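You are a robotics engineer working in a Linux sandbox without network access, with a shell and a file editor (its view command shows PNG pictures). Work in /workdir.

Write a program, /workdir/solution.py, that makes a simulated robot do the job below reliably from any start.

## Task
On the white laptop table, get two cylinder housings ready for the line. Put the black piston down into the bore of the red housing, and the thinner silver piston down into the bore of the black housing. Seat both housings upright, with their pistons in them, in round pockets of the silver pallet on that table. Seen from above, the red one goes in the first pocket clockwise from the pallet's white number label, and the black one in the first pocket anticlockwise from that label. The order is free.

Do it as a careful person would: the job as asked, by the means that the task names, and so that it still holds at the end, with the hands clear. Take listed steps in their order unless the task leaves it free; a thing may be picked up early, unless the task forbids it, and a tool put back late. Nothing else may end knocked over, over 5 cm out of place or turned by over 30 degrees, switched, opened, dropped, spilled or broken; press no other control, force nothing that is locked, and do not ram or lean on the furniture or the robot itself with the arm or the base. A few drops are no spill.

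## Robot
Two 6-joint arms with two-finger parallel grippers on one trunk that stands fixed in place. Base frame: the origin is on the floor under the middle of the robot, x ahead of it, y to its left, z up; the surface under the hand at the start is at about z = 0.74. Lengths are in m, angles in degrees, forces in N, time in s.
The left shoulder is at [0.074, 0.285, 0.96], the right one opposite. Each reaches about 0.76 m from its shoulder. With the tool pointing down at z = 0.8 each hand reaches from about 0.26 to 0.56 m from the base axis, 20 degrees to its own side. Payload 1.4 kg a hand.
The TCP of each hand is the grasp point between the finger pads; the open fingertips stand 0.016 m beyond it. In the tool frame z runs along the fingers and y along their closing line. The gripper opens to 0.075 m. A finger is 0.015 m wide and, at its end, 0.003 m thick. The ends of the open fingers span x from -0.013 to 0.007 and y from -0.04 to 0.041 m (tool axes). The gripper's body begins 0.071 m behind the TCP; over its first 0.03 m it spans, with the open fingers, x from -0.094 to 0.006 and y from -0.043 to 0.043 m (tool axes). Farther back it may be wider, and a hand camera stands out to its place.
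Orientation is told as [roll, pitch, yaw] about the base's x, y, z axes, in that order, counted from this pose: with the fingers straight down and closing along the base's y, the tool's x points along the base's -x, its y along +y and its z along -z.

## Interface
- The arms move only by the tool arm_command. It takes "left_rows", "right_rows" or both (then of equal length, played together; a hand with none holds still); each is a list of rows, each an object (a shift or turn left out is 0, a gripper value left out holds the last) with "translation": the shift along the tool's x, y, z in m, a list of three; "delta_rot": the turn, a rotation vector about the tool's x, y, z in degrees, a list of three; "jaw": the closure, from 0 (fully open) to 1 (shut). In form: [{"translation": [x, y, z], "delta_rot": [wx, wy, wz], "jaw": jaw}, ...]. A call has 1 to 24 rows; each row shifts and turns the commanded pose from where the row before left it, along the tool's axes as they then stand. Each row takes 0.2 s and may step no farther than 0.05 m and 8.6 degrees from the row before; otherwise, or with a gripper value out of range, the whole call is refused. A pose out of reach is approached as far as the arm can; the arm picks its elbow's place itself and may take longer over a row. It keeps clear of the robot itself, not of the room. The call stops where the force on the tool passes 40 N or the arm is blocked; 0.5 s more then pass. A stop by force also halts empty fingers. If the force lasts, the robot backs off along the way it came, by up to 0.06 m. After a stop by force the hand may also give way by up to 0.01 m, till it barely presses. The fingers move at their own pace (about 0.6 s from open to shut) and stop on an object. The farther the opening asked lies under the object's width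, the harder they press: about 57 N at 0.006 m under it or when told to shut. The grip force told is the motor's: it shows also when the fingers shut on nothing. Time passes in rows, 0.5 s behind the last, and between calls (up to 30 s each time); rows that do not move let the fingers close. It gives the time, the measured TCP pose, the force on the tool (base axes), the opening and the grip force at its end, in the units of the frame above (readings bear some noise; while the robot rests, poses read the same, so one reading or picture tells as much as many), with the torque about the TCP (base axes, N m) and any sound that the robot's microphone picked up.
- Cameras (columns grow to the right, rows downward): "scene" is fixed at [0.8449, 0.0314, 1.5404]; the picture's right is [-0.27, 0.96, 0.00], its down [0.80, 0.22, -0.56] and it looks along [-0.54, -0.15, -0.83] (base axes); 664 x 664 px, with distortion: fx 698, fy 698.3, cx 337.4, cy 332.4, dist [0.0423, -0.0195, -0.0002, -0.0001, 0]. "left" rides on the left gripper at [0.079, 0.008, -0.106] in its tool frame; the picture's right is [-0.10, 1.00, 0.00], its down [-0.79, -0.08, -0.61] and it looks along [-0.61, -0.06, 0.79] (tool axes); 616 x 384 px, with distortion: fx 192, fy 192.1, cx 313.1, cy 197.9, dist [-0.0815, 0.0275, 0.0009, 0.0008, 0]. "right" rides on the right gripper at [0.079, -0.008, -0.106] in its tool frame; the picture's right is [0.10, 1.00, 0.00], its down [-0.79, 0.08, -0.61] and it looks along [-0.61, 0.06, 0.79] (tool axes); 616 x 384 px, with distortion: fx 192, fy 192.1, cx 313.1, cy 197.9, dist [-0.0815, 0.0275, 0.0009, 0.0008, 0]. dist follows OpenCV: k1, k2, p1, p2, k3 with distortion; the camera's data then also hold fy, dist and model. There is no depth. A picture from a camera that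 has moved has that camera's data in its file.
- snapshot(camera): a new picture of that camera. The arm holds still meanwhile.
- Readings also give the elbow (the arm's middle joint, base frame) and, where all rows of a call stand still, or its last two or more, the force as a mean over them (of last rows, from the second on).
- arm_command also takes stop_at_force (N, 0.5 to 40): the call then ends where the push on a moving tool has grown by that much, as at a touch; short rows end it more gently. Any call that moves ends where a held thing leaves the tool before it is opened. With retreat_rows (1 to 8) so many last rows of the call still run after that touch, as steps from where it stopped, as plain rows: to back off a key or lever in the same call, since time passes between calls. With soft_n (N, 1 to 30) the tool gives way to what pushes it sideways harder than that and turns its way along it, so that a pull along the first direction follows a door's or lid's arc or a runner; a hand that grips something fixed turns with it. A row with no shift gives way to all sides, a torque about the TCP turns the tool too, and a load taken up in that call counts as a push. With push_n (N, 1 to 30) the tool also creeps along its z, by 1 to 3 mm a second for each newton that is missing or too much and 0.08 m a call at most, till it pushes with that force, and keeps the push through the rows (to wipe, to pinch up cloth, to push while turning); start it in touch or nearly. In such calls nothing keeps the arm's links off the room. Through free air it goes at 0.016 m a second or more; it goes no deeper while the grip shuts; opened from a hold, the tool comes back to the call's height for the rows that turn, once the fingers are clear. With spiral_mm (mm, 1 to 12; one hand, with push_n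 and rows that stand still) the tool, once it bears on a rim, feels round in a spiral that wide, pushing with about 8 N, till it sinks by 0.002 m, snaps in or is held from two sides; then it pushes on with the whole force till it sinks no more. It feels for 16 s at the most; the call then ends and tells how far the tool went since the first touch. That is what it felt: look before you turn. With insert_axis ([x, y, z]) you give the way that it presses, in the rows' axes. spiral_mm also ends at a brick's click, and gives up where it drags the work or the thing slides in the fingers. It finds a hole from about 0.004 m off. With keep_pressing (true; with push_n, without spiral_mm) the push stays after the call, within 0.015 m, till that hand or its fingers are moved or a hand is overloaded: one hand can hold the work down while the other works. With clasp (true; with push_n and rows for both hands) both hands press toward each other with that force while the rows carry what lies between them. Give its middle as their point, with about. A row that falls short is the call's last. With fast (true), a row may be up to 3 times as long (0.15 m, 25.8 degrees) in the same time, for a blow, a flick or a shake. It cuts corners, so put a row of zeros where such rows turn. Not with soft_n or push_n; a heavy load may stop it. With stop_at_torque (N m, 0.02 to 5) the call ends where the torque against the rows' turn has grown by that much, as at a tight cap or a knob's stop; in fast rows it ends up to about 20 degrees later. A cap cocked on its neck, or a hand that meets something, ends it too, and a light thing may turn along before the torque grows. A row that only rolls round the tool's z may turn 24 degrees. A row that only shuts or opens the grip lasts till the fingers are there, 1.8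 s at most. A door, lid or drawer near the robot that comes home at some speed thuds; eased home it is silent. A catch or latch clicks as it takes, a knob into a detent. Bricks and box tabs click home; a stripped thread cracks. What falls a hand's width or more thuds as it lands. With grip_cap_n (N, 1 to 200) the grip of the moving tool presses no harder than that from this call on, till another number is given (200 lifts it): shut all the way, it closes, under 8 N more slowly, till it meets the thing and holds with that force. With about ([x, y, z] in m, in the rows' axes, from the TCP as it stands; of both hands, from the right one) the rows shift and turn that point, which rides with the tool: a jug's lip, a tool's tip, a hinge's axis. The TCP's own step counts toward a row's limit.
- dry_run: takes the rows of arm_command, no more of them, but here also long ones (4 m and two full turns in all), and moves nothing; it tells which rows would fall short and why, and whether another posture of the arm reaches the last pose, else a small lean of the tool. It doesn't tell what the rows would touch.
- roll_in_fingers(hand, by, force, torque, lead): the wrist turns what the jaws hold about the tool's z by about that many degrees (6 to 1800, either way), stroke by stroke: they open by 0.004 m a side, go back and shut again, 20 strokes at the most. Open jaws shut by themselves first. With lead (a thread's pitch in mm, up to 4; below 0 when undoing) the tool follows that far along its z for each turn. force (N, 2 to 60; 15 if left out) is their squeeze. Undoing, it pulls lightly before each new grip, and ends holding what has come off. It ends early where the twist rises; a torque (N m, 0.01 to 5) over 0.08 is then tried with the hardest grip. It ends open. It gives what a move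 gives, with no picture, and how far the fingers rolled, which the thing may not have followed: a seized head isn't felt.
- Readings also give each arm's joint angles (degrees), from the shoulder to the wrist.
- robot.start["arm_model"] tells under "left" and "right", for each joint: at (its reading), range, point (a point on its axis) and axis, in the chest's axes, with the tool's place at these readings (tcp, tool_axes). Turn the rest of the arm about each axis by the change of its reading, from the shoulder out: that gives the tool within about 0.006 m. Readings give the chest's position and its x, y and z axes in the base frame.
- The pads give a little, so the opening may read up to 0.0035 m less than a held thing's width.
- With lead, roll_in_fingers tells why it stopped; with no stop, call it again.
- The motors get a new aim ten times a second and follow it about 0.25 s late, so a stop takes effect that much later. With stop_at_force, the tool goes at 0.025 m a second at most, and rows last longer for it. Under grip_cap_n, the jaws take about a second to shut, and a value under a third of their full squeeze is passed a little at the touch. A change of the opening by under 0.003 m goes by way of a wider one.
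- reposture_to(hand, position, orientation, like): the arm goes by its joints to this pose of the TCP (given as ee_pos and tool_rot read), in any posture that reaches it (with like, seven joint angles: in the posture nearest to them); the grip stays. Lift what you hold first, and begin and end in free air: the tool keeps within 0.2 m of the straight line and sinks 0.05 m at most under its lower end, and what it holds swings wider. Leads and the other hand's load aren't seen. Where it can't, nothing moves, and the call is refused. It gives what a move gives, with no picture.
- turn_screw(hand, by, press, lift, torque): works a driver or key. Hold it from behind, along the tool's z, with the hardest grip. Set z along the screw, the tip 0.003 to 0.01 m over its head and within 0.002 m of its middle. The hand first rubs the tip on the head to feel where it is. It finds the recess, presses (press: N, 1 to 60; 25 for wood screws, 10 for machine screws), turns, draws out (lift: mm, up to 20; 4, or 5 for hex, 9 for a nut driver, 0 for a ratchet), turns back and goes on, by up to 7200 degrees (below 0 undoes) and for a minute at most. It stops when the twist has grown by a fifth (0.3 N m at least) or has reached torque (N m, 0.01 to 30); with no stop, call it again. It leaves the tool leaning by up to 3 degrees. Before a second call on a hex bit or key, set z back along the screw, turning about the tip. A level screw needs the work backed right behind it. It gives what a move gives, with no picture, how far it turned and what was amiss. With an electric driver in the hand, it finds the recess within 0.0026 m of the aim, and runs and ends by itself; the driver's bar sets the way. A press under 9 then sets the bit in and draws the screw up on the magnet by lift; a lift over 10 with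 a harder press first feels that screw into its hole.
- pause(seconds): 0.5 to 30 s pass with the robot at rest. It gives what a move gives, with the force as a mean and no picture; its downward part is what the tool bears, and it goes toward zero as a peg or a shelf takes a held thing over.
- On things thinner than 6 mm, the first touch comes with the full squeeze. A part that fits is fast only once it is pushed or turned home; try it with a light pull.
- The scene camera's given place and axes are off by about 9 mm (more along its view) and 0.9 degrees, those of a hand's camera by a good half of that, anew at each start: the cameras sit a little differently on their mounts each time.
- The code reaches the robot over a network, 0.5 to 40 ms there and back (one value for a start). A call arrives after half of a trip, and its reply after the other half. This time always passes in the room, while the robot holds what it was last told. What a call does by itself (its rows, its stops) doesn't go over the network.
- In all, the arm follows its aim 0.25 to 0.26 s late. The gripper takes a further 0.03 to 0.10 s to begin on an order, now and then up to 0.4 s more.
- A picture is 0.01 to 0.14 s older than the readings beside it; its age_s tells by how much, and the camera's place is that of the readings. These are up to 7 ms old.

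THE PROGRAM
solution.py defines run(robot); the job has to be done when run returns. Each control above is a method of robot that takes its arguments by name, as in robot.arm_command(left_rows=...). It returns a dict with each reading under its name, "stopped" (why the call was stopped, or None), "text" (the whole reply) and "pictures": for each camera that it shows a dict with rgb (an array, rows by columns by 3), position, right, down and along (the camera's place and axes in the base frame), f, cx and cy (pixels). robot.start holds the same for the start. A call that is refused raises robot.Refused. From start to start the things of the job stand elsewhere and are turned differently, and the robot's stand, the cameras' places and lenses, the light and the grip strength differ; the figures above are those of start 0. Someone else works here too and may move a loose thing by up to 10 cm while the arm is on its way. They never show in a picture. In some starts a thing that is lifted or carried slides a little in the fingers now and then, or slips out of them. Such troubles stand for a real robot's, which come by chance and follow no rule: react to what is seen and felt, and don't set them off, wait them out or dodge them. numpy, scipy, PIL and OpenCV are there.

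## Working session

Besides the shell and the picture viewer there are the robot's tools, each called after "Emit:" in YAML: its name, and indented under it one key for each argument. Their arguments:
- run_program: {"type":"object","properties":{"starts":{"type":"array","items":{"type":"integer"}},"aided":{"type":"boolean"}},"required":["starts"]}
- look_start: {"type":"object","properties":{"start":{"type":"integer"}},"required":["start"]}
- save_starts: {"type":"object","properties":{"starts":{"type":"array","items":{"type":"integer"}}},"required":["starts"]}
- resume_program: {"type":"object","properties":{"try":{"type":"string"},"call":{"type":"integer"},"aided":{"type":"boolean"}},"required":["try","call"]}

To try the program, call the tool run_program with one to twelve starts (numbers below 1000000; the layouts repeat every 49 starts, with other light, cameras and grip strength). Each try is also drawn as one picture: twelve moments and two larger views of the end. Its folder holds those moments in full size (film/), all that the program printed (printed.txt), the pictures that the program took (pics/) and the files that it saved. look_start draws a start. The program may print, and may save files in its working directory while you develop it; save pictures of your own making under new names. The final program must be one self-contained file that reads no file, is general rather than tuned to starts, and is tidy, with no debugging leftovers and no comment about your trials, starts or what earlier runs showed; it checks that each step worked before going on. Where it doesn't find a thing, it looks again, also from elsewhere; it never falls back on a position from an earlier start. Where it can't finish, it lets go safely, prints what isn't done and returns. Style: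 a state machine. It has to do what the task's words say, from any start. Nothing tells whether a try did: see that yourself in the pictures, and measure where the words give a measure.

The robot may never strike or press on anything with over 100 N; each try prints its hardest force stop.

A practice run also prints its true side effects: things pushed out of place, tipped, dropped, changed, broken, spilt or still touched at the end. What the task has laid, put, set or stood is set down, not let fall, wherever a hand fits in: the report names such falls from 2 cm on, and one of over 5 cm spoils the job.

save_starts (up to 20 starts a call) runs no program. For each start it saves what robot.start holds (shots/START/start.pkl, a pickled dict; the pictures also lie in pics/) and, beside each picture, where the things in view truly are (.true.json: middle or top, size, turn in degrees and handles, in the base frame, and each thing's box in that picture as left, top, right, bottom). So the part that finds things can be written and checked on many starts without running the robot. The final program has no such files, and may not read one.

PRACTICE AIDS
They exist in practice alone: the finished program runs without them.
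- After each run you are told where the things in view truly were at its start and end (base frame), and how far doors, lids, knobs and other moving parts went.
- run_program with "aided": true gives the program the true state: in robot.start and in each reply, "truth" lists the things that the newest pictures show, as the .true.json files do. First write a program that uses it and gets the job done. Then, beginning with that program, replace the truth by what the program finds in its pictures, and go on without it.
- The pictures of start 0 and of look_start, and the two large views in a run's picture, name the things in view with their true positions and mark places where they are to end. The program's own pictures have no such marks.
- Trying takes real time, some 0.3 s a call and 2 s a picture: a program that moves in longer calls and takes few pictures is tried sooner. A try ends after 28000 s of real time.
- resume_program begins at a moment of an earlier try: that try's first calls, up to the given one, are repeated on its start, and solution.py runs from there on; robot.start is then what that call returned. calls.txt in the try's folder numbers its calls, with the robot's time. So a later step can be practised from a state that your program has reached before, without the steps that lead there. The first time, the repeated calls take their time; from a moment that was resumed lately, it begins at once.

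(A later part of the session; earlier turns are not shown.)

```bash
cd /workdir/dev; cat src/30_shapes.py src/40_arm.py
```

```text
# ---------------------------------------------------------------- the things and their outlines

class Shape:
    """Something with an outline, and how its edges show."""
    channel = GREY              # the mix of colours in which they show best
    faint = 6.0                 # a step in brightness that is only half believed
    bleed = 0.0                 # pixels by which they seem to lie toward their bright side


@dataclass(frozen=True)
class Turned(Shape):
    """A turned part: cylinders (radius, foot, top) stacked on its z axis, and rings on its top face."""
    colour: str
    kind: str
    cylinders: tuple
    rings: tuple                # (radius, sign)
    foot_sign: int = 1          # of the edges under its cylinders

    def __str__(self):
        return f"{self.colour} {self.kind}"

    @property
    def shiny(self):
        return self.colour == "silver"

    @property
    def channel(self):
        return Y.astype(np.float32) if self.colour == "red" else GREY

    @property
    def faint(self):
        return 3.0 if self.shiny else 6.0

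    @property
    def bleed(self):
        return 0.35 if self.colour == "red" else 0.0

    @property
    def sunk(self):
        """A housing as it shows when a pocket may hide its foot."""
        (radius, _, top), *others = self.cylinders
        return self if others else replace(self, cylinders=((radius, Pallet.pocket_depth + MM, top),))

    @property
    def aloft(self):
        """The part as it shows in the hand, where a shiny one has no shadow at its foot."""
        return replace(self, foot_sign=0) if self.shiny else self

    @property
    def radius(self):
        return self.cylinders[0][0]

    @property
    def height(self):
        return self.cylinders[-1][2]

    @property
    def lying_tilt(self):
        (radius, _, disc_top), (top_radius, _, top) = self.cylinders[0], self.cylinders[-1]
        return 90 * DEG + np.arctan2(radius - top_radius, top - disc_top)

    def middle(self, pose):
        return carry(pose, 0.5 * self.height * Z)

    def lowest(self, pose):
        """Height of its lowest point."""
        rise = pose[2, 2]
        spread = np.sqrt(max(1 - rise ** 2, 0))
        return pose[2, 3] + min(z * rise - radius * spread for radius, *ends in self.cylinders for z in ends)

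    def resting(self, place, axis, floor):
        """Its pose with the middle over a place, the axis as given and the lowest point on a floor."""
        pose = frame(np.array([*place[:2], 0]) - 0.5 * self.height * axis, upright_to(axis))
        return shifted(pose, (floor - self.lowest(pose)) * Z)

    def resting_axes(self):
        """The ways it can come to rest: upright, on its side, or leaning on something."""
        tilts = [(0, 1), (self.lying_tilt, 16), (22 * DEG, 8)]
        return [np.sin(tilt) * heading(2 * np.pi * k / count) + np.cos(tilt) * Z
                for tilt, count in tilts for k in range(count)]

    def outline(self, eye):
        edges, distance = [], max(length(eye[:2]), 1e-6)
        for radius, foot, top in self.cylinders:
            for z, beyond in ((foot, eye[2] < foot), (top, eye[2] > top)):
                circle = ring(radius, z, int(12 + 1500 * radius), self.foot_sign if z == foot else 1)
                crease = beyond & (circle[:, 6:8] @ eye[:2] > radius)
                if self.shiny and z == top:
                    circle[:, 9] = np.where(crease, -1, 0)
                elif z == foot > 0 and not self.shiny:
                    continue
                edges.append(circle if self.shiny else circle[~crease])
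            if distance > radius and top - foot > 5 * MM:
                for side in (-1, 1):
                    out = heading(np.arctan2(eye[1], eye[0]) + side * np.arccos(radius / distance))
                    count = int(600 * (top - foot) * distance / length(eye)) + 1
                    edges.append(line(radius * out + foot * Z, radius * out + top * Z, count, out, int(not self.shiny)))
        edges += [ring(radius, self.height, int(8 + 1500 * radius), sign) for radius, sign in self.rings]
        edges = np.vstack(edges)
        return edges[~self.covers(edges[:, :3], eye)]

    def covers(self, points, eye):
        """Whether the part stands between each point and the eye."""
        rays, covered = eye - points, np.zeros(len(points), bool)
        rise = np.where(np.abs(rays[:, 2]) < 1e-9, 1e-9, rays[:, 2])
        closest = -np.sum(points[:, :2] * rays[:, :2], 1) / np.maximum(length(rays[:, :2]) ** 2, 1e-12)
        for radius, foot, top in self.cylinders:
            ends = np.sort((np.array([[foot + 1e-5], [top - 1e-5]]) - points[:, 2]) / rise, 0).clip(0, 1)
            nearest = points + np.clip(closest, *ends)[:, None] * rays
            covered |= (ends[1] > ends[0]) & (length(nearest[:, :2]) < radius - 0.05 * MM)
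        return covered

    def hide(self, view, pose):
        """Mark in a view what the part covers."""
        for radius, *ends in self.cylinders:
            view.hide(carry(pose, np.vstack([ring(radius + MM, z, 16, 0)[:, :3] for z in ends])))


HOUSING_BODY = ((19.9 * MM, 0, 25 * MM),)
BORE_FLOOR = 3 * MM
ROD = (4 * MM, 3 * MM, 24 * MM)
RED_HOUSING = Turned("red", "housing", HOUSING_BODY, ((10.4 * MM, 1), (12.7 * MM, -1)))
BLACK_HOUSING = Turned("black", "housing", HOUSING_BODY, ((8.5 * MM, 1), (11.7 * MM, -1)))
SILVER_HOUSING = Turned("silver", "housing", HOUSING_BODY, ((10.4 * MM, 1), (12.7 * MM, -1)))
BLACK_PISTON = Turned("black", "piston", ((10 * MM, 0, 3 * MM), ROD), ())
SILVER_PISTON = Turned("silver", "piston", ((8 * MM, 0, 3 * MM), ROD), ((2.2 * MM, 1),))
PARTS = (RED_HOUSING, BLACK_HOUSING, SILVER_HOUSING, BLACK_PISTON, SILVER_PISTON)


@dataclass
class RodEnd(Shape):
    """What shows of a piston that is down in its bore."""
    piston: Turned
    channel, faint = np.float32([0.7, 0.2, 0.1]), 4.0

    def outline(self, eye):
        radius, _, top = ROD
        sign = -1 if self.piston.shiny else 1
        end = ring(radius, top, 20, sign)
        sides = [heading(bearing(eye) + side * 90 * DEG) for side in (-1, 1)]
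        return np.vstack([end[end[:, 6:9] @ eye < 0]]
                         + [line(radius * out + top * Z, radius * out + (top - 6 * MM) * Z, 3, out, sign) for out in sides])


class Cell(Shape):
    """The fixed furniture, in a frame on the table under the end of the laptop's hinge.

    x runs along the hinge away from the laptop, y toward the front of the keyboard.
    """
    faint = 5.0
    table = np.array([[-570, -404], [410, -370], [385, 435], [-595, 401]]) * MM
    paper = np.array([[111, -298], [407, -288], [400, -77], [104, -87]]) * MM
    laptop = np.array([[-370, -12], [0, -12], [0, 250], [-370, 250]]) * MM
    laptop_height, table_thickness = 24 * MM, 28 * MM
    lead = np.array([[35, 162], [100, 167], [190, 182], [250, 187], [310, 181], [370, 159], [430, 118]]) * MM
    work_middle = np.array([180, 130, 0]) * MM

    @classmethod
    def outline(cls, eye):
        laptop = polygon(cls.laptop, 5 * MM, 1)
        laptop = laptop[laptop[:, 1] > cls.laptop[0, 1] + MM]
        laptop[:, 2] = cls.laptop_height * (np.sum((eye - laptop[:, :3]) * laptop[:, 6:9], 1) < 0)
        table = polygon(cls.table, 8 * MM, -1)
        table = table[table[:, 0] > -0.1]
        underside = table[np.sum((eye - table[:, :3]) * table[:, 6:9], 1) > 0.1]
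        underside[:, 2], underside[:, 9] = -cls.table_thickness, 0
        return np.vstack([laptop, table, underside, polygon(cls.paper, 5 * MM, -1)])


class Pallet(Shape):
    """The pallet's top face; its x axis points at the number label."""
    top_z = 0.781
    half_size = np.array([62, 88.5]) * MM
    pocket = np.array([34, 55.5]) * MM
    pocket_depth = 4 * MM
    edges = np.vstack(
        [ring(20.6 * MM, 0.25 * MM, 48, 1, (sx * 34 * MM, sy * 55.5 * MM)) for sx in (-1, 1) for sy in (-1, 1)]
        + [ring(4.1 * MM, 0, 12, 1, (sx * 11 * MM, sy * 72.5 * MM)) for sx in (-1, 1) for sy in (-1, 1)]
        + [ring(2.6 * MM, 0, 12, 1),
           polygon(np.array([[41, -23.2], [56.6, -23.2], [56.6, 27.2], [41, 27.2]]) * MM, 2 * MM, -1),
           polygon(np.array([[57.2, -71.3], [57.2, 71.3], [46.2, 82.3], [-46.2, 82.3], [-57.2, 71.3],
                             [-57.2, -71.3], [-46.2, -82.3], [46.2, -82.3]]) * MM, 4 * MM, 0)])

    @classmethod
    def outline(cls, eye):
        return cls.edges


@dataclass
class Fingers(Shape):
    """The two fingers at a given opening, in the tool frame."""
    width: float
    faint = 8.0
    # One finger, with y counted outward from its pad: three corners of its back, three of its pad.
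    corners = np.array([[6.8, 2.95, 15.4], [6.9, 7.65, -11.8], [7.2, 18.1, -37.3],
                        [-2.6, 0, 17.1], [-16.8, 0, 1.6], [-32.6, 0, -22.6]]) * MM

    def placed(self, points, side):
        return (points + 0.5 * self.width * Y) * [1, side, 1]

    def outline(self, eye):
        edges = []
        for side in (-1, 1):
            corners = self.placed(self.corners, side)
            for first, count, out in ((0, 12, 1), (1, 10, 1), (3, 5, -1), (4, 8, -1)):
                start, step = corners[first], corners[first + 1] - corners[first]
                edges.append(line(start + 0.12 * step, start + 0.85 * step, count, side * out * Y, 1))
            tip = corners[0] - side * 1.4 * MM * Y
            edges.append(line(tip - 0.3 * MM * Y, tip + 0.3 * MM * Y, 3, Z, 1))
        return np.vstack(edges)

    def hide(self, view, tool):
        """Mark in a hand camera's view what the fingers cover."""
        root = np.array([[7, 32, -66], [7, 0, -66], [-75, 0, -66], [7, 0, -12]]) * MM
        tip = np.r_[self.corners[[0, 1, 3, 4]], [[6.7 * MM, 0, 15.3 * MM], root[3]]]
        for side, block in itertools.product((-1, 1), (tip, np.r_[self.corners[[1, 2, 4, 5]], root])):
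            view.hide(carry(tool, self.placed(block, side)))
        view.hidden = cv2.dilate(view.hidden, np.ones((4, 4), np.uint8))
# ---------------------------------------------------------------- one arm

FULL_OPEN = 0.075
GRIP_FORCE = 30
ROW_SHIFT, ROW_TURN, ROWS_A_CALL = 0.04, 8 * DEG, 24
STICTION = np.array([0.22, 0.7, 0.6, 0.4, 0.3, 0.25]) * DEG     # how far a joint trails its aim
SWING, WRIST_YAW, ROLL = 0, 4, 5


class Interrupted(Exception):
    """A move ended early: the arm met something, fell short or lost what it held."""


class Arm:
    """Moves one arm and keeps an estimate of how its true pose differs from the readings.

    `offsets` holds what is to be added to the six joint readings and to the x and y of the shoulder.
    """

    def __init__(self, robot, side):
        self.robot, self.side = robot, side
        self.shoulder = np.array([*robot.start["arm_model"][side]["point"][0][:2], SHOULDER_Z])
        self.take(robot.start)
        self.aim, self.droop = self.read.copy(), np.zeros(6)
        self.mount = inverse(tool_pose(self.shoulder, self.read)) @ camera_pose(robot.start["pictures"][side])
        self.offsets = np.zeros(8)
        self.doubt = np.diag([3 * DEG] * 6 + [0.015] * 2) ** 2
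        self.last_seen_at = self.read
        self.calibrated = False

    def take(self, reply):
        roll, pitch, yaw = np.radians(reply[self.side + "_tool_rot"])
        rotation = turn(yaw * Z) @ turn(pitch * Y) @ turn(roll * X) @ TOOL_DOWN
        self.read = solve_joints(self.shoulder, frame(reply[self.side + "_ee_pos"], rotation), stretch=True)
        self.width = reply[self.side + "_width"]

    @property
    def base(self):
        return self.shoulder + [*self.offsets[6:], 0]

    @property
    def joints(self):
        return self.read + self.offsets[:6]

    @property
    def tool(self):
        return tool_pose(self.base, self.joints)

    def posture(self, tool):
        """Joint angles for a pose of the tool, or for the nearest that the stretched arm reaches."""
        joints = solve_joints(self.base, tool, stretch=True)
        return np.clip(joints - self.offsets[:6], JOINT_LOW, JOINT_HIGH) + self.offsets[:6]

    def play(self, rows, **options):
        try:
            reply = self.robot.arm_command(**{self.side + "_rows": rows}, **options)
        except self.robot.Refused as refusal:
            raise Interrupted(str(refusal)) from refusal
        self.take(reply)
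        if reply["stopped"] or "out of reach" in reply["text"]:
            self.aim = self.read + self.droop
            raise Interrupted(reply["stopped"] or "out of reach")

    def command(self, aims):
        """Play joint aims, one a row."""
        for first in range(0, len(aims), ROWS_A_CALL):
            batch = aims[first:first + ROWS_A_CALL]
            poses = [tool_pose(self.shoulder, aim) for aim in [self.aim, *batch]]
            steps = [inverse(before) @ after for before, after in zip(poses, poses[1:])]
            self.play([{"translation": step[:3, 3].tolist(), "delta_rot": (turn_of(step[:3, :3]) / DEG).tolist()} for step in steps])
            self.aim = batch[-1]

    def rows_to(self, start, end, pace):
        """Joint aims on the straight line between two postures, in steps that a row may take."""
        for count in itertools.count(1):
            aims = np.linspace(start, end, count + 1)
            origins, axes = link_frames(self.shoulder, aims)[-1]
            cosines = (np.sum(axes[1:] * axes[:-1], (1, 2)) - 1) / 2
            if length(np.diff(origins, axis=0)).max() <= pace * ROW_SHIFT and cosines.min() >= np.cos(pace * ROW_TURN):
                return list(aims[1:])

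    def travel(self, postures, pace, frozen=(), in_air=True):
        """Go through true postures, aiming past each by what the joints' friction holds back.

        In free air, what is missing at the end tells how far the joints droop there.
        """
        aims, start = [self.aim], self.joints
        for before, posture in zip([start, *postures], postures):
            aim = posture - self.offsets[:6] + self.droop + STICTION * np.tanh((posture - before) / (0.15 * DEG))
            aim[list(frozen)] = (self.read + self.droop)[list(frozen)]
            aims += self.rows_to(aims[-1], aim, pace)
        self.command(aims[1:])
        if in_air:
            moved = np.abs(postures[-1] - start) > 0.5 * DEG
            self.droop = (self.droop + 0.6 * moved * (postures[-1] - self.joints)).clip(-3 * DEG, 3 * DEG)

    def move(self, tool, pace=0.3, in_air=True):
        """Take the tool to a pose nearby on a straight line."""
        start = self.tool
        twist = twist_between(start, tool)
        shares = np.linspace(0, 1, int(length(twist[:3]) / 0.015) + 2)[1:]
        self.travel([self.posture(twisted(start, share * twist)) for share in shares], pace, in_air=in_air)

    def home_in(self, tool, tolerance):
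        """Move to a pose nearby, and once or twice again if the tool comes to rest off it."""
        for _ in range(3):
            if length(tool[:3, 3] - self.tool[:3, 3]) > tolerance:
                self.move(tool, 0.25)

    def rise(self, height):
        self.move(shifted(self.tool, height * Z), in_air=False)

    def nudge(self, point, goal, direction):
        """Bring a point of the tool frame level with a goal along one direction, by shaking a single joint."""
        at_rest = self.read + self.droop
        for _ in range(4):
            place = carry(self.tool, point)
            error = (goal - place) @ direction
            if abs(error) < 0.4 * MM:
                break
            joint = WRIST_YAW if abs(error) < 4 * MM else SWING
            step = error / (jacobian(self.base, self.joints, place)[:3, joint] @ direction)
            at_rest[joint] = self.read[joint] + self.droop[joint] + step
            swings = np.sign(step) * STICTION[joint] * np.array([3, -2.6, 2.3, -1.9, 1.6, -1.2, 0])
            self.command(list(at_rest + np.outer(swings, np.eye(6)[joint])))

    def set_opening(self, opening):
        """Ease the joints' strain, so that nothing jerks, then move the fingers and wait for them."""
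        self.command(self.rows_to(self.aim, self.read + self.droop, 0.5))
        row = {"jaw": float(np.clip(1 - opening / FULL_OPEN, 0, 1))}
        for _ in range(5):
            before = self.width
            self.play([row], grip_cap_n=GRIP_FORCE)
            if abs(self.width - opening) < 1.5 * MM or abs(self.width - before) < 0.4 * MM:
                break

    def look(self):
        picture = self.robot.snapshot(camera=self.side)["pictures"][self.side]
        moved = length((self.read - self.last_seen_at) * [1, 1, 1, 1, 1, 0.5])
        self.doubt[:6, :6] += np.eye(6) * ((0.05 * DEG) ** 2 + (0.02 * moved) ** 2)
        self.last_seen_at = self.read
        view = View(picture, self.tool @ self.mount)
        Fingers(self.width).hide(view, self.tool)
        return view

    def correct(self, view, fit, truth, known, noise):
        """Improve the offsets by a fit whose true pose is known in some components of its twist.

        The view is moved with the arm, and the fit's pose is returned as it then stands.
        """
        seen = inverse(view.pose) @ fit.pose
        slopes = np.c_[jacobian(self.base, self.joints, fit.pose[:3, 3]), np.eye(6, 2)][known]
        spread = slopes @ self.doubt @ slopes.T + (fit.covariance + np.diag(noise) ** 2)[np.ix_(known, known)]
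        gain = self.doubt @ slopes.T @ np.linalg.inv(spread)
        self.offsets = self.offsets + gain @ twist_between(fit.pose, truth)[known]
        self.doubt = self.doubt - gain @ slopes @ self.doubt
        view.pose = self.tool @ self.mount
        return view.pose @ seen

    def find_mount(self, view):
        """Place the camera on the hand from where it sees the open fingers; whether they were clear."""
        fingers, bare = Fingers(self.width), copy.copy(view)
        bare.pose, bare.hidden = self.mount, 0 * view.hidden
        shifts = grid(span(0.016, MM), span(0.016, MM), span(0.012, 3 * MM)) @ self.mount[:3, :3].T
        guess, _ = best_shift(bare, fingers, frame(), shifts)
        fit = fit_outline(bare, fingers, guess, [0.01] * 3 + [0.3 * DEG] * 3, reach=3)
        if fit.support < 0.55:
            return False
        self.mount = inverse(fit.pose) @ self.mount
        view.pose, view.hidden = self.tool @ self.mount, bare.hidden
        fingers.hide(view, self.tool)
        return True
```

```bash
cd /workdir/dev; cat src/50_find.py src/55_world.py
```

```text
# ---------------------------------------------------------------- finding things

def level_picture(view, image, centre, half, step, z):
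    """The picture as it would look from straight above for things at height z, and what of it shows."""
    offsets = span(half, step)
    places = np.stack(np.broadcast_arrays(centre[0] + offsets, centre[1] + offsets[:, None], z), -1)
    pixels = view.project(places)
    return sample(image, pixels), view.shows(pixels, 1), places


def match_pattern(level, places, pattern, yaw_step):
    """The level pose at which a square pattern, turned about its middle, best matches a level picture."""
    middle, matches = len(pattern) // 2, []
    for yaw in np.arange(0, 360, yaw_step):
        turning = cv2.getRotationMatrix2D((middle, middle), -float(yaw), 1)
        scores = cv2.matchTemplate(level, cv2.warpAffine(pattern, turning, pattern.shape[:2]), cv2.TM_CCORR)
        _, score, _, (column, row) = cv2.minMaxLoc(scores)
        matches.append((score, yaw, row + middle, column + middle))
    _, yaw, row, column = max(matches)
    return frame(places[row, column], turn(yaw * DEG * Z))


def fine_detail(image):
    return np.clip(image - cv2.medianBlur(cv2.medianBlur(image, 5), 5), -0.12, 0.12)


def pallet_pattern(step):
    x, y = np.meshgrid(*[span(0.09, step / 3)] * 2)
    pocket = np.hypot(np.abs(x) - Pallet.pocket[0], np.abs(y) - Pallet.pocket[1]) - 21 * MM
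    shade = -0.35 * np.exp(np.minimum(pocket, 0) / (3 * MM)) * (pocket < 0)
    shade -= 0.4 * (np.hypot(np.abs(x) - 11 * MM, np.abs(y) - 72.5 * MM) < 4 * MM) + 0.8 * (np.hypot(x, y) < 3 * MM)
    across, along = np.abs(x - 48.7 * MM), np.abs(y - 2 * MM)
    shade += 0.35 * ((across < 7.7 * MM) & (along < 25 * MM)) - 0.8 * ((across < 3 * MM) & (along < 21 * MM))
    shade = cv2.blur(shade.astype(np.float32), (3, 3))[::3, ::3]
    return cv2.GaussianBlur(fine_detail(np.ascontiguousarray(shade)), (0, 0), 0.7)


def search_pallet(view, centre, half, z=Pallet.top_z):
    """Fit of the pallet's pockets, screws and label where they match best within `half` of a place."""
    step = 2 * MM
    grey = cv2.GaussianBlur(view.rgb @ GREY, (0, 0), 0.6)
    level, shown, places = level_picture(view, grey, centre, half + 0.09, step, z)
    guess = match_pattern(fine_detail(np.log(level + 15)) * shown, places, pallet_pattern(step), 4)
    pose = fit_outline(view, Pallet, guess, [0.02] * 3 + [0.1] * 3, reach=6).pose
    pose = max((pose, pose @ frame(rotation=turn(np.pi * Z))), key=lambda pose: lettering(view, pose))
    return fit_outline(view, Pallet, pose, [0.01] * 3 + [0.05] * 3, reach=2.5)


def lettering(view, pose):
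    """How much the brightness changes along the line on which this pose of the pallet has its label."""
    pixels = view.project(carry(pose, grid(48.7 * MM + span(2 * MM, MM), 2 * MM + span(20 * MM, MM), [0])))
    grey = sample(view.rgb @ GREY, pixels)[view.shows(pixels)]
    return np.std(np.log(grey + 15)) if len(grey) > 20 else 0.1


def search_cell(view):
    """Fit of the laptop, the paper and the table's edges, starting from the green lead and the dark laptop."""
    step, half = 5 * MM, 0.4
    level, shown, places = level_picture(view, np.log(view.rgb + 10), 0.35 * X, 0.45 + half, step, TABLE_Z + 8 * MM)
    green = cv2.GaussianBlur((level @ np.float32([-0.5, 1, -0.5]) - 0.15).clip(0, 0.3), (0, 0), 1)
    detail = np.tanh(3 * (level @ GREY - cv2.GaussianBlur(level @ GREY, (0, 0), 4)))
    middle = int(round(half / step))
    lead, laptop = np.zeros((2, 2 * middle + 1, 2 * middle + 1), np.float32)
    drawn = [np.round((points - Cell.work_middle[:2]) / step + middle).astype(np.int32) for points in (Cell.lead, Cell.laptop)]
    cv2.polylines(lead, drawn[:1], False, 30.0, 2)
    cv2.fillConvexPoly(laptop, drawn[1], -1.0)
    pattern = np.dstack([lead, laptop - cv2.GaussianBlur(laptop, (0, 0), 4)])
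    guess = match_pattern(np.dstack([green, detail]) * shown[..., None], places, pattern, 2)
    guesses = [levelled(guess @ frame(-Cell.work_middle @ turn(-yaw * Z), turn(yaw * Z)), TABLE_Z) for yaw in span(3 * DEG, DEG)]
    shifts = grid(span(0.024, 2 * MM), span(0.024, 2 * MM), span(0.012, 0.012))
    starts = [best_shift(view, Cell, guess, shifts)[0] for guess in guesses]
    fits = [fit_outline(view, Cell, start, [0.008] * 3 + [0.7 * DEG] * 3, reach=reach) for start in starts for reach in (3, 7)]
    return max(fits, key=lambda fit: fit.support)


def striking_places(view, part, centre, half, floor):
    """Places where something of the part's colour and size stands out from its surroundings, best first."""
    step, around = 2 * MM, part.radius + 16 * MM
    image = cv2.GaussianBlur(view.rgb, (0, 0), 0.6)
    level, shown, places = level_picture(view, image, centre, half + around, step, floor + 10 * MM)
    background = cv2.medianBlur(level.astype(np.uint8), 2 * int(around / step) + 5)
    change = np.log((level + 15) / (background + np.float32(15))) * shown[..., None]
    red, green, dark = change[..., 0] - change[..., 1], change[..., 1] - change[..., 2], -change.max(-1)
    if part.shiny:
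        other = np.uint8((red > 0.2) | (green > 0.15) | (dark > 1.0) | ~shown)
        other = cv2.dilate(cv2.morphologyEx(other, cv2.MORPH_OPEN, np.ones((2, 2), np.uint8)), np.ones((5, 5), np.uint8))
        signal = 5 * np.abs(change @ GREY).clip(0, 0.2) * (1 - other)
    else:
        signal = (red if part.colour == "red" else dark).clip(0, 1)
    score = cv2.GaussianBlur(signal, (0, 0), 0.5 * part.radius / step)
    peaks = (score == cv2.dilate(score, np.ones((9, 9), np.uint8))) & (score > 0.1) & shown
    return places[peaks][np.argsort(-score[peaks])]


def colour_at(view, part, pose):
    """Name of the colour that shows inside the part's outline at this pose."""
    edges = part.outline(carry(inverse(pose), view.eye))
    _, pixels, normals = in_picture(view, edges, pose)
    visible = view.shows(pixels)
    if not visible.any():
        return None
    inside = np.median(sample(view.rgb, pixels - 1.5 * normals)[visible], 0) + 5
    outside = np.percentile(sample(view.rgb, pixels + 3 * normals)[visible] @ GREY, 85) + 5
    if inside[0] > 1.5 * inside[1]:
        return "red"
    if inside[1] > 1.25 * max(inside[0], inside[2]):
        return "green"
    return "black" if inside @ GREY < 0.42 * outside else "silver"


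def fit_part(view, part, guesses, half, tilt=2 * DEG, rise=4 * MM):
    """The best fit of a part within `half` of any of these poses, or None if it isn't to be seen there."""
    starts = []
    for guess in guesses:
        steps = span(half, max(half / 16, 1 / view.scale(guess[:3, 3])))
        starts.append(best_shift(view, part, guess, grid(steps, steps, [0])))
    starts.sort(key=lambda start: -start[1])
    fits = [fit_outline(view, part, pose, [5 * MM, 5 * MM, rise, tilt, tilt, tilt], reach=2.5) for pose, _ in starts[:8]]
    return max((fit for fit in fits if believable(view, part, fit)), key=lambda fit: fit.evidence, default=None)


def believable(view, part, fit):
    return fit.seen > 0.5 and fit.support > (0.3 if part.shiny else 0.4) and colour_at(view, part, fit.pose) == part.colour


def fit_resting(view, part, places, half, floor):
    """The part near any of these places: upright if that fits well, else lying or leaning near the first few."""
    axes = part.resting_axes()
    upright = fit_part(view, part, [part.resting(place, axes[0], floor) for place in places], half)
    places = ([part.middle(upright.pose)] if upright else []) + list(places[:3])
    other = fit_part(view, part, [part.resting(place, axis, floor) for place in places for axis in axes[1:]], min(half, 12 * MM), 8 * DEG)
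    return upright if upright and (other is None or upright.evidence > 0.8 * other.evidence) else other


def right_way_up(view, part, pose):
    """The pose of a housing or the same turned end for end, whichever has the bore at the end that shows one."""
    ends = (pose, pose @ frame(part.height * Z, turn(np.pi * X)))
    facing, averted = sorted(ends, key=lambda end: angle_between(end[:3, 2], view.eye - part.middle(end)))
    pixels = view.project(carry(facing, np.vstack([ring(size * MM, part.height, 2 * size, 0)[:, :3] for size in range(2, 17, 2)])))
    if view.shows(pixels).mean() < 0.7 or angle_between(facing[:3, 2], view.eye - carry(facing, part.height * Z)) > 68 * DEG:
        return pose
    relief = np.std(np.log(sample(view.smoothed(tuple(part.channel)), pixels)[view.shows(pixels)] + 10))
    return facing if relief > 0.13 else averted


def search_part(view, part, centre, half, floor, possible):
    """The best fit of a part on a floor within `half` of a place, among places that `possible` allows."""
    places = filter(possible, striking_places(view, part, centre, half, floor))
    return fit_resting(view, part, list(itertools.islice(places, 40)), 16 * MM, floor)
# ---------------------------------------------------------------- what stands where

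@dataclass
class Solid:
    """A box, or a cylinder about its z axis: the pose of its middle and its half sizes."""
    pose: np.ndarray
    half: np.ndarray
    is_round: bool = False

    def distance(self, points):
        local = np.abs((points - self.pose[:3, 3]) @ self.pose[:3, :3])
        beyond = [local[..., axis] - self.half[axis] for axis in range(3)]
        if self.is_round:
            beyond[:2] = [np.hypot(local[..., 0], local[..., 1]) - self.half[0]]
        return np.sqrt(sum(gap.clip(0) ** 2 for gap in beyond)) + np.maximum.reduce(beyond).clip(None, 0)


def box(pose, low, high):
    """A box by two opposite corners, in mm in a frame."""
    low, high = np.array(low) * MM, np.array(high) * MM
    return Solid(pose @ frame((low + high) / 2), (high - low) / 2)


TABLE = box(frame(TABLE_Z * Z), (-900, -1200, -200), (1500, 1200, 0))
HOUSING_TOP_Z = Pallet.top_z - Pallet.pocket_depth + RED_HOUSING.height
FLOORS = (TABLE_Z, Pallet.top_z, HOUSING_TOP_Z, TABLE_Z + Cell.laptop_height)


class World:
    """The poses of the cell, the pallet and the parts, as far as they are known."""
    pocket_sides = {RED_HOUSING: -1, BLACK_HOUSING: 1}      # clockwise and anticlockwise from the label
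    housing_for = {BLACK_PISTON: RED_HOUSING, SILVER_PISTON: BLACK_HOUSING}

    def __init__(self):
        self.cell = self.pallet = None
        self.parts = {}
        self.placed = set()
        self.failed_grips = defaultdict(list)       # of each part, the tool's axes
        self.false_finds = defaultdict(list)        # of each part, places where it proved not to be

    def seat(self, part):
        """The pose in which a part is to end."""
        if part.kind == "housing":
            return self.pallet @ frame([*Pallet.pocket * [1, self.pocket_sides[part]], -Pallet.pocket_depth])
        housing = self.housing_for[part]
        return (self.parts[housing] if housing in self.placed else self.seat(housing)) @ frame(BORE_FLOOR * Z)

    def over_pallet(self, place):
        return self.pallet is not None and np.all(np.abs(carry(inverse(self.pallet), place)[:2]) < Pallet.half_size)

    def on_pallet(self):
        return {part: pose for part, pose in self.parts.items() if self.over_pallet(part.middle(pose))}

    def move_pallet(self, pose):
        """Take a new pose of the pallet; what stands on it goes with it."""
        pose = levelled(pose, Pallet.top_z)
        for part, before in self.on_pallet().items():
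            self.parts[part] = pose @ inverse(self.pallet) @ before
        self.pallet = pose

    def floor_at(self, place):
        """Height of what a part would stand on at a place; None off the table."""
        if self.over_pallet(place):
            taken = any(length((pose[:3, 3] - place)[:2]) < part.radius for part, pose in self.parts.items() if part in self.placed)
            return HOUSING_TOP_Z if taken else Pallet.top_z
        spot = tuple(map(float, carry(inverse(self.cell), place)[:2]))
        for area, height in ((Cell.laptop, Cell.laptop_height), (Cell.table, 0)):
            if cv2.pointPolygonTest(np.float32(area), spot, False) > 0:
                return TABLE_Z + height
        return None

    def furniture(self):
        """The laptop and its lid, the next station, and the robot's own beam, trunk and shoulders."""
        lid = self.cell @ frame(29 * MM * Z, turn(125 * DEG * X))
        return [box(self.cell, (-370, -12, 0), (0, 250, 24)),
                box(lid, (-370, -8, -6), (0, 250, 10)),
                box(self.cell, (445, -500, -200), (1200, 290, 85)),
                box(self.cell, (520, -500, 0), (1200, 290, 250)),
                box(frame(), (-60, -425, 825), (190, 425, 895)),
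                box(frame(), (-60, -60, 825), (60, 60, 1400)),
                *(Solid(frame([0.06, y, 0.95]), np.array([0.07, 0.07, 0.06]), True) for y in (-0.3, 0.3))]

    def screened(self, eyes, places, solids=()):
        """Whether the furniture, or any of these solids, stands between eyes and places."""
        eyes, places = np.asarray(eyes)[..., None, :], np.asarray(places)[..., None, :]
        rays = places + (eyes - places) * np.linspace(0.2, 1, 25)[:, None] ** 2
        return np.any([solid.distance(rays).min(-1) < 0 for solid in [*self.furniture(), *solids]], 0)

    def pallet_block(self):
        return [] if self.pallet is None else [box(self.pallet, (*-Pallet.half_size / MM, -41), (*Pallet.half_size / MM, 0))]

    def obstacles(self, without=()):
        """All that stands on or over the table: the furniture, the plug and its lead, the pallet and the parts."""
        solids = self.furniture() + self.pallet_block() + [box(self.cell, (0, 152, 0), (36, 168, 30))]
        for start, end in zip(Cell.lead, Cell.lead[1:]):
            stretch = self.cell @ frame([*start, 0], turn(bearing(end - start) * Z))
            solids.append(box(stretch, (0, -4, 0), (length(end - start) / MM, 4, 10)))
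        for part, pose in self.parts.items():
            if part not in without:
                solids.append(Solid(pose @ frame(0.5 * part.height * Z), np.array([part.radius, part.radius, 0.5 * part.height]), True))
        return solids
```

```bash
cd /workdir/dev; cat src/60_plan.py src/65_watch.py
```

```text
# ---------------------------------------------------------------- planning
# A hold is the pose of a held part in the tool frame. The pads keep the part's axis in their plane, so a
# hold has one angle, its lean: how far the fingers lean from the vertical when the part is upright.

OPENING = {"housing": 58 * MM, "piston": 24 * MM}
GRIP_BELOW_TOP = {"housing": 10 * MM, "piston": 4 * MM}
FINGERTIP_Z = 16 * MM

# Spheres (x, y, z, radius in mm) that fill a finger, with y counted outward from its pad, and the hand.
FINGER_SPHERES = np.array(
    [(x, size, z, size) for xs, z, size in (((-1, 5), 14.5, 1.7), ((-7, -1, 4.5), 8, 2.3), ((-14, -5, 4), 2, 2.8),
                                            ((-21, -9, 3), -11, 4), ((-28, -13, 1), -24, 6.5),
                                            ((-42, -22, -2), -39, 10), ((-65, -36, -8), -56, 15)) for x in xs]) * MM
HAND_SPHERES = np.array(
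    [(x, y, -86, 17) for x in (-81, -56, -32, -7) for y in (-36, -12, 12, 36)]
    + [(-44, 0, z, 35) for z in (-120, -150)] + [(x, 0, -135, 12) for x in (10, 35, 60)]) * MM
CAMERA_SPHERE = np.array([0, 0, -10, 19]) * MM

# A part goes into its hole tilted: it lands short of the hole and slides toward its low edge till that edge
# finds the far wall. Each step gives its foot's place ahead of and above the pocket's floor or the bore's mouth,
# and the share of the tilt. From the landing on they aim beyond what the part can reach, so the soft arm presses.
SLIDES = {"housing": np.array([(-7, 14, 1), (-7, 1, 1), (0, -1, 1), (7, -2, 1), (3, -5, 0)]) * [MM, MM, 1],
          "piston": np.array([(-6, 10, 1), (-6, -3, 1), (1, -6, 1), (4, -10, 1), (0.5, -10, 0.35)]) * [MM, MM, 1]}
SLIDE_TILTS = {"housing": {8: 0, -8: 1.5}, "piston": {20: 0, 12: 0.3, 28: 0.3, -14: 1.5}}       # degrees: cost
SKEWS = {"housing": np.radians([0, 8]), "piston": np.radians([0, 8, 16, 25, 35, 45])}
DETOUR_COST = 6.0


def skew_cost(skew):
    return (skew / (12 * DEG)) ** 2


def lean_of(axes_in_tool):
    return np.arctan2(-axes_in_tool[..., 0], -axes_in_tool[..., 2])


def hold_with(origin, lean):
    return frame(origin, tool_axes(0, lean, 0).T)


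def squared_up(part, hold):
    """The hold as the closed pads make it: centred between them, with the part's axis in their plane."""
    gripped = (part.height - GRIP_BELOW_TOP[part.kind]) * Z
    turned = hold_with(np.zeros(3), lean_of(hold[:3, 2]))
    return shifted(turned, carry(hold, gripped) * [1, 0, 1] - carry(turned, gripped))


def load_spheres(part, hold):
    """Spheres that fill a held part, in the tool frame."""
    size = 4 * MM
    around = (part.radius - size) * heading(np.arange(8) * 45 * DEG)
    levels = (size,) if part.kind == "piston" else (size, part.height - size)
    points = np.vstack([around + z * Z for z in levels])
    return np.c_[carry(hold, points), np.full(len(points), size)]


@dataclass
class Grasp:
    cost: float
    axes: np.ndarray            # of the tool
    bite: float                 # how far the fingertips reach past the gripped point
    away: np.ndarray            # direction from which the hand comes and in which it lifts

    def tool(self, part, pose, back=0.0):
        gripped = carry(pose, (part.height - GRIP_BELOW_TOP[part.kind]) * Z)
        return frame(gripped - self.axes[..., 2] * (FINGERTIP_Z - self.bite) + back * self.away, self.axes)


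@dataclass
class Slide:
    cost: float
    spin: float                 # bearing of the hand
    plane: float                # bearing of the plane in which the arm bends
    tilt: float

    def tool(self, hold, target, step):
        ahead, up, share = step
        origin = target + np.asarray(np.sign(self.tilt) * ahead)[..., None] * heading(self.plane) + up * Z
        axes = turns(Z, self.plane) @ turns(Y, share * self.tilt) @ turns(Z, self.spin - self.plane)
        return frame(origin, axes) @ inverse(hold)

    def progress(self, foot, target):
        """How far a part's foot is ahead of and above the target."""
        return np.sign(self.tilt) * (foot - target) @ heading(self.plane), (foot - target)[2]


@dataclass
class SetDown:
    cost: float
    pose: np.ndarray            # of the part as it touches the table


class Planner:
    """Chooses poses and ways for one arm that keep clear of all that the world holds."""

    def __init__(self, arm, world):
        self.arm, self.world = arm, world

    def strain(self, postures, opening, margins, without=(), load=np.zeros((0, 4))):
        """Cost of postures for coming near things and joint limits; infinite where they touch or are out of reach.

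        `margins` are the gaps wished for at the fingers with their load, and at the rest of the arm.
        """
        costs = joint_strain(postures - self.arm.offsets[:6])
        valid = np.isfinite(costs)
        links = link_frames(self.arm.base, postures[valid])
        fingers = [(FINGER_SPHERES + [0, opening / 2, 0, 0]) * [1, side, 1, 1] for side in (-1, 1)]
        camera = np.r_[carry(self.arm.mount, CAMERA_SPHERE[:3]), CAMERA_SPHERE[3]]
        forearm = [(x, 0, FOREARM[2], 0.04) for x in np.linspace(0, FOREARM[0], 5)]
        wrist = [(0, 0, 0, 0.042)] + [(WRIST_LINK, 0, z, 0.036) for z in (0, 0.03, 0.058)]
        groups = [(links[-1], np.vstack([*fingers, load]), margins[0]), (links[-1], np.vstack([HAND_SPHERES, camera]), margins[1]),
                  (links[2], np.array(forearm), margins[1]), (links[3], np.array(wrist), margins[1])]
        solids = [TABLE, *self.world.obstacles(without)]
        lack = np.zeros((len(solids), valid.sum()))
        for (origins, axes), spheres, wished in groups:
            middle = spheres[:, :3].mean(0)
            size = (length(spheres[:, :3] - middle) + spheres[:, 3]).max()
            for solid, worst in zip(solids, lack):
                near = solid.distance(origins + axes @ middle) < size + wished
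                gaps = solid.distance(origins[near, None] + spheres[:, :3] @ axes[near].swapaxes(1, 2)) - spheres[:, 3]
                worst[near] = np.maximum(worst[near], 1 - gaps.min(1) / wished)
        costs[valid] += np.sum(3 * lack ** 2 + 30 * (lack - 0.7).clip(0) + 1000 * (lack - 1).clip(0), 0)
        return costs

    def close_strain(self, tools, *args, **options):
        """The strain of tool poses for work close to things, with a preference for a straight wrist."""
        postures = solve_joints(self.arm.base, tools)
        costs = self.strain(postures, *args, margins=(8 * MM, 20 * MM), **options)
        costs += np.nan_to_num(0.5 * postures[..., WRIST_YAW] ** 2 + 0.15 * postures[..., ROLL] ** 2)
        return np.where(costs < 25, costs, np.inf)

    def way(self, goal, margin, load=np.zeros((0, 4))):
        """Postures from here to a goal: the straight way in joint angles, raised or drawn in where it must be."""
        arm = self.arm
        line = np.array([arm.joints, *arm.rows_to(arm.joints, goal, 0.55), goal])
        rises = np.array([0, 10, 20, 32, 46, 62, 80, 100, 125, 155, 190, 230]) * MM
        pulls = np.array([0, 20, 45, 80, 125]) * MM
        shifts = rises[:, None, None] * Z - pulls[:, None] * heading(line[:, SWING])[:, None, None]
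        tools = shifted(tool_pose(arm.base, line)[:, None, None], shifts)
        postures = solve_joints(arm.base, tools)
        postures[:, 0, 0] = line
        costs = self.strain(postures, arm.width, (margin, margin + 10 * MM), load=load)
        costs[[0, -1], 0, 0] = 0
        nodes, edges = np.arange(costs.size).reshape(costs.shape), []
        for step in itertools.product((0, 1), (-1, 0, 1), (-1, 0, 1)):
            here, there = (tuple(slice(max(sign * d, 0), n + min(sign * d, 0)) for d, n in zip(step, costs.shape)) for sign in (-1, 1))
            distance = length(tools[there][..., :3, 3] - tools[here][..., :3, 3]) + 0.01
            edges.append(np.stack([distance * (1 + costs[here] + costs[there]), nodes[here], nodes[there]]).reshape(3, -1))
        weights, starts, ends = np.hstack(edges)[:, np.isfinite(np.hstack(edges)[0])]
        graph = sparse.csr_matrix((weights, (starts.astype(int), ends.astype(int))), (costs.size,) * 2)
        before, route = dijkstra(graph, indices=0, return_predecessors=True)[1], [nodes[-1, 0, 0]]
        while route[-1] > 0:
            route.append(before[route[-1]])
        if route[-1] < 0 or costs.flat[route].max() > max(60, 1.2 * costs[1, 0, 0]):
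            return None
        return list(postures.reshape(-1, 6)[route[-2::-1]])

    def viewpoint(self, target, distance, lean, roll, side, margin, load):
        """A posture from which the hand's camera sees a place from about this distance, or None.

        `side` is how far the hand is wished to point aside from the line from the shoulder to the place.
        """
        arm = self.arm
        aside, leans, farther = grid(span(90 * DEG, 15 * DEG), np.arange(-20, 51, 5) * DEG, [1, 1.2, 1.5, 1.9]).T
        axes = tool_axes(bearing(target - arm.base) + aside, leans, roll)
        sights = (axes @ unit(np.array([-0.33, 0, 1]))) * distance * farther[:, None]
        postures = solve_joints(arm.base, frame(target - sights - axes @ arm.mount[:3, 3], axes))
        costs = self.strain(postures, arm.width, (margin, margin), load=load)
        costs += (aside - side) ** 2 + 3 * (leans - lean) ** 2 + 2 * (farther - 1)
        costs += 5 * self.world.screened(target - sights, target)
        return postures[costs.argmin()] if costs.min() < 12 else None

    def slide(self, part, hold):
        """The best way to slide a part that is held so into its place, or None."""
        target = self.entry(part)
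        aside, tilts = grid(span(100 * DEG, 10 * DEG), list(SLIDE_TILTS[part.kind])).T
        spins = bearing(target - self.arm.base) + aside
        planes = np.nan_to_num(solve_joints(self.arm.base, frame(target, turns(Z, spins)) @ inverse(hold), stretch=True)[:, SWING])
        slides, steps = Slide(0, spins, planes, tilts * DEG), SLIDES[part.kind]
        sunk = steps[-1] * [0, part.kind == "piston", 1]
        without = [part, self.world.housing_for.get(part)]
        costs = np.max([self.close_strain(slides.tool(hold, target, step), OPENING[part.kind], without=without)
                        for step in (steps[0] + [0, 0.02, 0], steps[0], steps[0] + [0.015, -0.009, 0], sunk)], 0)
        lean = lean_of(hold[:3, 2]) - tilts * DEG
        costs += [SLIDE_TILTS[part.kind][tilt] for tilt in tilts] + 2 * (lean - 15 * DEG) ** 2 + 0.5 * aside ** 2
        best = costs.argmin()
        return Slide(costs[best], spins[best], planes[best], tilts[best] * DEG) if np.isfinite(costs[best]) else None

    def entry(self, part):
        """The place from which the steps of a part's slide are counted."""
        seat = self.world.seat(part)[:3, 3]
        return seat if part.kind == "housing" else seat + (RED_HOUSING.height - BORE_FLOOR) * Z

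    def free_spots(self, part):
        """A few places on the table, well within reach, where a part can be set down and taken again."""
        spots = carry(self.world.cell, grid(np.arange(0.06, 0.35, 0.02), np.arange(-0.06, 0.39, 0.02), [0.005]))
        gaps = np.min([solid.distance(spots) for solid in self.world.obstacles([part])], 0) - part.radius
        costs = 30 * (0.05 - gaps).clip(0) + 6 * np.abs(length((spots - self.arm.base)[:, :2]) - 0.41)
        chosen = []
        for spot in spots[np.argsort(costs)][np.sort(costs) < 1.5]:
            if all(length(spot - other) > 0.07 for other in chosen):
                chosen.append(spot)
        return chosen[:4]

    def set_down(self, part, hold):
        """The best way to put a held part on the table: so that it comes to stand upright, or else on its side."""
        lying = part.lying_tilt
        options = [(tilt * DEG, (tilt / 20) ** 2) for tilt in range(-30, 31, 10)] + [(-lying, DETOUR_COST), (lying, DETOUR_COST)]
        poses, costs = [], []
        for rank, spot in enumerate(self.free_spots(part)):
            for (tilt, cost), aside in itertools.product(options, span(150 * DEG, 30 * DEG)):
                axes = turn((bearing(spot - self.arm.base) + aside) * Z) @ turn(tilt * Y)
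                poses.append(frame(part.resting(spot, axes[:, 2], TABLE_Z)[:3, 3], axes))
                costs.append(cost + 0.1 * rank + (abs(tilt) == lying) * abs(np.cos(aside)))
        if not poses:
            return None
        tools = np.array(poses) @ inverse(hold)
        costs += np.max([self.close_strain(shifted(tools, up * Z), OPENING[part.kind], without=[part]) for up in (0, 0.04)], 0)
        return SetDown(costs.min(), poses[costs.argmin()]) if np.isfinite(costs.min()) else None

    def grasps(self, part, skew):
        """For each lean at which a part can be taken where it lies, the best grasp whose closing line is so skew to it."""
        pose, opening = self.world.parts[part], OPENING[part.kind]
        aside, leans, skews = grid(span(175 * DEG, 7 * DEG), span(145 * DEG, 5 * DEG), sorted({-skew, skew})).T
        spins = bearing(pose[:3, 3] - self.arm.base) + aside
        axes = upright_to(pose[:3, 2]) @ turns(Z, spins) @ turns(X, skews) @ tool_axes(0, leans, 0)
        downward = axes[:, 2, 2] < -0.45
        axes, leans, found = axes[downward], leans[downward], {}
        like_failed = sum(np.exp(4 * (np.sum(axes * failed, (1, 2)) - 3)) for failed in self.world.failed_grips[part])
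        for (bite, shallow), slant in itertools.product(((6 * MM, 0), (3 * MM, 1.5)), (0, 3)):
            away = Z - slant * axes[..., 2]
            grasps = Grasp(0, axes, bite, unit(away - axes[..., 1] * axes[:, 2:, 1]))
            costs = self.close_strain(grasps.tool(part, pose), opening, without=[part])
            costs += shallow + 0.07 * slant + skew_cost(skew) + 1.5 * like_failed
            for back in (0.03, 0.06):
                left = np.isfinite(costs)
                tools = grasps.tool(part, pose, back)[left]
                costs[left] += 0.5 * self.close_strain(tools, opening, without=[part])
                costs[left] += 2 * self.world.screened((tools @ self.arm.mount)[:, :3, 3], part.middle(pose))
            for index in np.flatnonzero(np.isfinite(costs)):
                if leans[index] not in found or costs[index] < found[leans[index]].cost:
                    found[leans[index]] = Grasp(costs[index], axes[index], bite, grasps.away[index])
        return sorted(found.values(), key=lambda grasp: grasp.cost)

    def onward(self, part, hold, detour):
        """The better of sliding a held part into its place and setting it down for a new grip, or None."""
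        slide = self.slide(part, hold)
        if slide and slide.cost < detour:
            return slide
        down = self.set_down(part, hold)
        steps = [slide, down and replace(down, cost=down.cost + detour)]
        return min(filter(None, steps), key=lambda step: step.cost, default=None)

    def grasp(self, part, detour):
        """The grasp that is best together with the putting down that it allows, or None."""
        pose, best = self.world.parts[part], Grasp(np.inf, None, None, None)
        for skew in SKEWS[part.kind]:
            for grasp in self.grasps(part, skew) if skew_cost(skew) + 1 < best.cost else []:
                if grasp.cost < best.cost:
                    step = self.onward(part, squared_up(part, inverse(grasp.tool(part, pose)) @ pose), detour)
                    if step and grasp.cost + step.cost < best.cost:
                        best = replace(grasp, cost=grasp.cost + step.cost)
        return best if np.isfinite(best.cost) else None

    def still_suits(self, grasp, part, planned):
        """Whether a grasp that was planned for one pose of a part will do for the pose that it has now."""
        pose = self.world.parts[part]
        if length(pose[:3, 3] - planned[:3, 3]) > 20 * MM or angle_between(pose[:3, 2], planned[:3, 2]) > 6 * DEG:
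            return False
        return self.close_strain(grasp.tool(part, pose)[None], OPENING[part.kind], without=[part])[0] < grasp.cost + 2
# ---------------------------------------------------------------- keeping track

PALLET_SUPPORT = 0.45
PALLET_NOISE = [0.5 * MM] * 3 + [0.15 * DEG] * 3
PART_NOISE = [1 * MM] * 6
HEIGHT, HEIGHT_AND_TILT, WHOLE_POSE = [2], [2, 3, 4], [0, 1, 2, 3, 4, 5]


def discover(view, world, part, centre, half, shunned=()):
    """Look for a part within `half` of a place, on anything that it might rest on; whether it was found."""
    taken = [(other.middle(pose), other.radius + 4 * MM) for other, pose in world.parts.items() if other not in world.placed | {part}]
    taken += [(place, 15 * MM) for place in shunned]

    def possible(place, floor):
        return (world.floor_at(place) == floor and all(length((place - middle)[:2]) > size for middle, size in taken)
                and not world.screened(view.eye, [*place[:2], floor + part.height], world.pallet_block()))

    fits = {floor: search_part(view, part, centre, half, floor, functools.partial(possible, floor=floor)) for floor in FLOORS}
    floors = [floor for floor, fit in fits.items() if fit and possible(part.middle(fit.pose), floor)]
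    if floors:
        floor = max(floors, key=lambda floor: fits[floor].evidence)
        world.parts[part] = come_to_rest(part, fits[floor].pose, fits[floor].covariance, floor)
    return bool(floors)


def come_to_rest(part, pose, covariance, floor):
    """A fitted pose brought onto its floor, mostly along the line of sight, where the fit is least sure."""
    pose = shifted(pose, covariance[:3, 2] / (covariance[2, 2] + PART_NOISE[2] ** 2) * (floor - part.lowest(pose)))
    upright = abs(pose[2, 2]) > np.cos(8 * DEG)
    return part.resting(part.middle(pose), np.sign(pose[2, 2]) * Z if upright else pose[:3, 2], floor)


class Observer:
    """Brings the world and an arm's offsets up to date from that arm's pictures."""

    def __init__(self, arm, world):
        self.arm, self.world = arm, world

    def pallet(self, view, held=()):
        """Whether the pallet shows within a finger's width of where it was."""
        clear = view.without([*self.world.on_pallet().items(), *held])
        guess, _ = best_shift(clear, Pallet, self.world.pallet, grid(span(15 * MM, MM), span(15 * MM, MM), span(5 * MM, 5 * MM)))
        fit = fit_outline(clear, Pallet, guess, [5 * MM] * 3 + [1.5 * DEG] * 3, reach=3)
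        if fit.support < PALLET_SUPPORT or fit.evidence < 20:
            return False
        self.world.move_pallet(self.arm.correct(view, fit, levelled(fit.pose, Pallet.top_z), HEIGHT_AND_TILT, PALLET_NOISE))
        return True

    def part(self, view, part, half, anew=False):
        """Whether a loose part shows within `half` of where it was; `anew` also asks how it lies."""
        world = self.world
        on_pallet = part in world.on_pallet()
        if on_pallet:
            self.pallet(view)
        pose, shape = world.parts[part], part.sunk if on_pallet else part
        floor = world.floor_at(part.middle(pose)) or TABLE_Z
        clear = view.without((other, at) for other, at in world.parts.items() if length(at[:3, 3] - view.eye) < length(pose[:3, 3] - view.eye))
        fit = fit_resting(clear, part, [part.middle(pose)], half, floor) if anew and not on_pallet else None
        fit = fit or fit_part(clear, shape, [pose], half, 2 * DEG if tilt_of(pose) < DEG else 6 * DEG)
        if fit is None:
            return False
        if not on_pallet:
            pose = self.arm.correct(view, fit, shifted(fit.pose, (floor - part.lowest(fit.pose)) * Z), HEIGHT, PART_NOISE)
            fit = replace(fit, pose=come_to_rest(part, pose, fit.covariance, floor))
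        world.parts[part] = right_way_up(view, part, fit.pose) if anew and part.kind == "housing" else fit.pose
        return True

    def neighbours(self, view, part):
        """Place anew the loose parts near a part, which the fingers must miss."""
        world = self.world
        for other, pose in list(world.parts.items()):
            if other != part and other not in world.on_pallet() and length(pose[:3, 3] - world.parts[part][:3, 3]) < 0.12:
                fit = fit_part(view, other, [pose], 16 * MM, 2 * DEG if tilt_of(pose) < DEG else 6 * DEG)
                if fit:
                    world.parts[other] = come_to_rest(other, fit.pose, fit.covariance, other.lowest(pose))

    def hold(self, view, part, hold):
        """The hold as the picture shows it; the part may have sunk or turned between the pads."""
        tool, shape = self.arm.tool, part.aloft
        gripped = frame(carry(hold, (part.height - GRIP_BELOW_TOP[part.kind]) * Z))
        closing = tool[:3, 1]
        across = unit(np.cross(closing, part.middle(tool @ hold) - view.eye))
        shifts = grid(np.arange(11) * MM, span(2 * MM, MM)) @ [closing * closing[2] - Z, across]
        turned = [gripped @ frame(rotation=turn(angle * Y)) @ inverse(gripped) @ hold for angle in span(35 * DEG, 7 * DEG)]
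        starts = sorted((best_shift(view, shape, tool @ guess, shifts) for guess in turned), key=lambda start: -start[1])
        axes, spread = np.c_[across, closing, np.cross(across, closing)], np.array([1.5 * MM, 0.5 * MM, 0.6 * MM, 0.5 * DEG, 2 * DEG, 0.5 * DEG])
        kept, *slid = (fit_outline(view, shape, pose, spread, axes, 3) for pose in [tool @ hold] + [pose for pose, _ in starts[:3]])
        best = max(kept, *slid, key=lambda fit: 1.2 * fit.evidence + 3 if fit is kept else fit.evidence)
        if best.support < 0.3:
            return hold
        seen = inverse(tool) @ best.pose
        return hold_with(seen[:3, 3], lean_of(seen[:3, 2]))

    def housing(self, view, part, held=()):
        """Whether a housing shows in its pocket, where it is placed anew."""
        fit = fit_outline(view.without(held), part.sunk, self.world.seat(part), [0.8 * MM] * 2 + [0.2 * MM] + [0.3 * DEG] * 3, reach=2.5)
        if fit.support > 0.3:
            self.world.parts[part] = fit.pose
        return fit.support > 0.3

    def seating(self, view, part):
        """How much better a housing fits down in its pocket than any other way, from -1 to 1, and the best other pose."""
        seat, shape = self.world.seat(part), part.sunk
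        on_rim = [part.resting(seat[:3, 3] - MM * way, unit(Z + 0.115 * way), seat[2, 3]) for way in heading(np.arange(6) * 60 * DEG)]
        down, *rivals = (fit_outline(view, shape, pose, [0.4 * MM] * 2 + [0.2 * MM] + [0.3 * DEG] * 3, reach=2) for pose in [seat, *on_rim])
        loose = fit_part(view, shape, [shifted(seat, Pallet.pocket_depth * Z), *on_rim], 12 * MM, 4 * DEG)
        if loose and (length(loose.pose[:3, 3] - seat[:3, 3]) > 3.5 * MM or tilt_of(loose.pose) > 4 * DEG):
            rivals.append(loose)
        rival = max(rivals, key=lambda fit: fit.evidence)
        if max(down.support, rival.support) < 0.35:
            return -1.0, None
        return (down.evidence - rival.evidence) / max(down.evidence, rival.evidence), rival.pose

    def piston_seated(self, view, part):
        """Whether the end of a piston's rod shows in the bore, at the height that it has when it is right down."""
        seat = self.world.seat(part)
        pose, score = best_shift(view, RodEnd(part), seat, grid(span(MM, 0.5 * MM), span(MM, 0.5 * MM), np.arange(-3, 26) * MM))
        return score > 5 and pose[2, 3] - seat[2, 3] < 5 * MM
```

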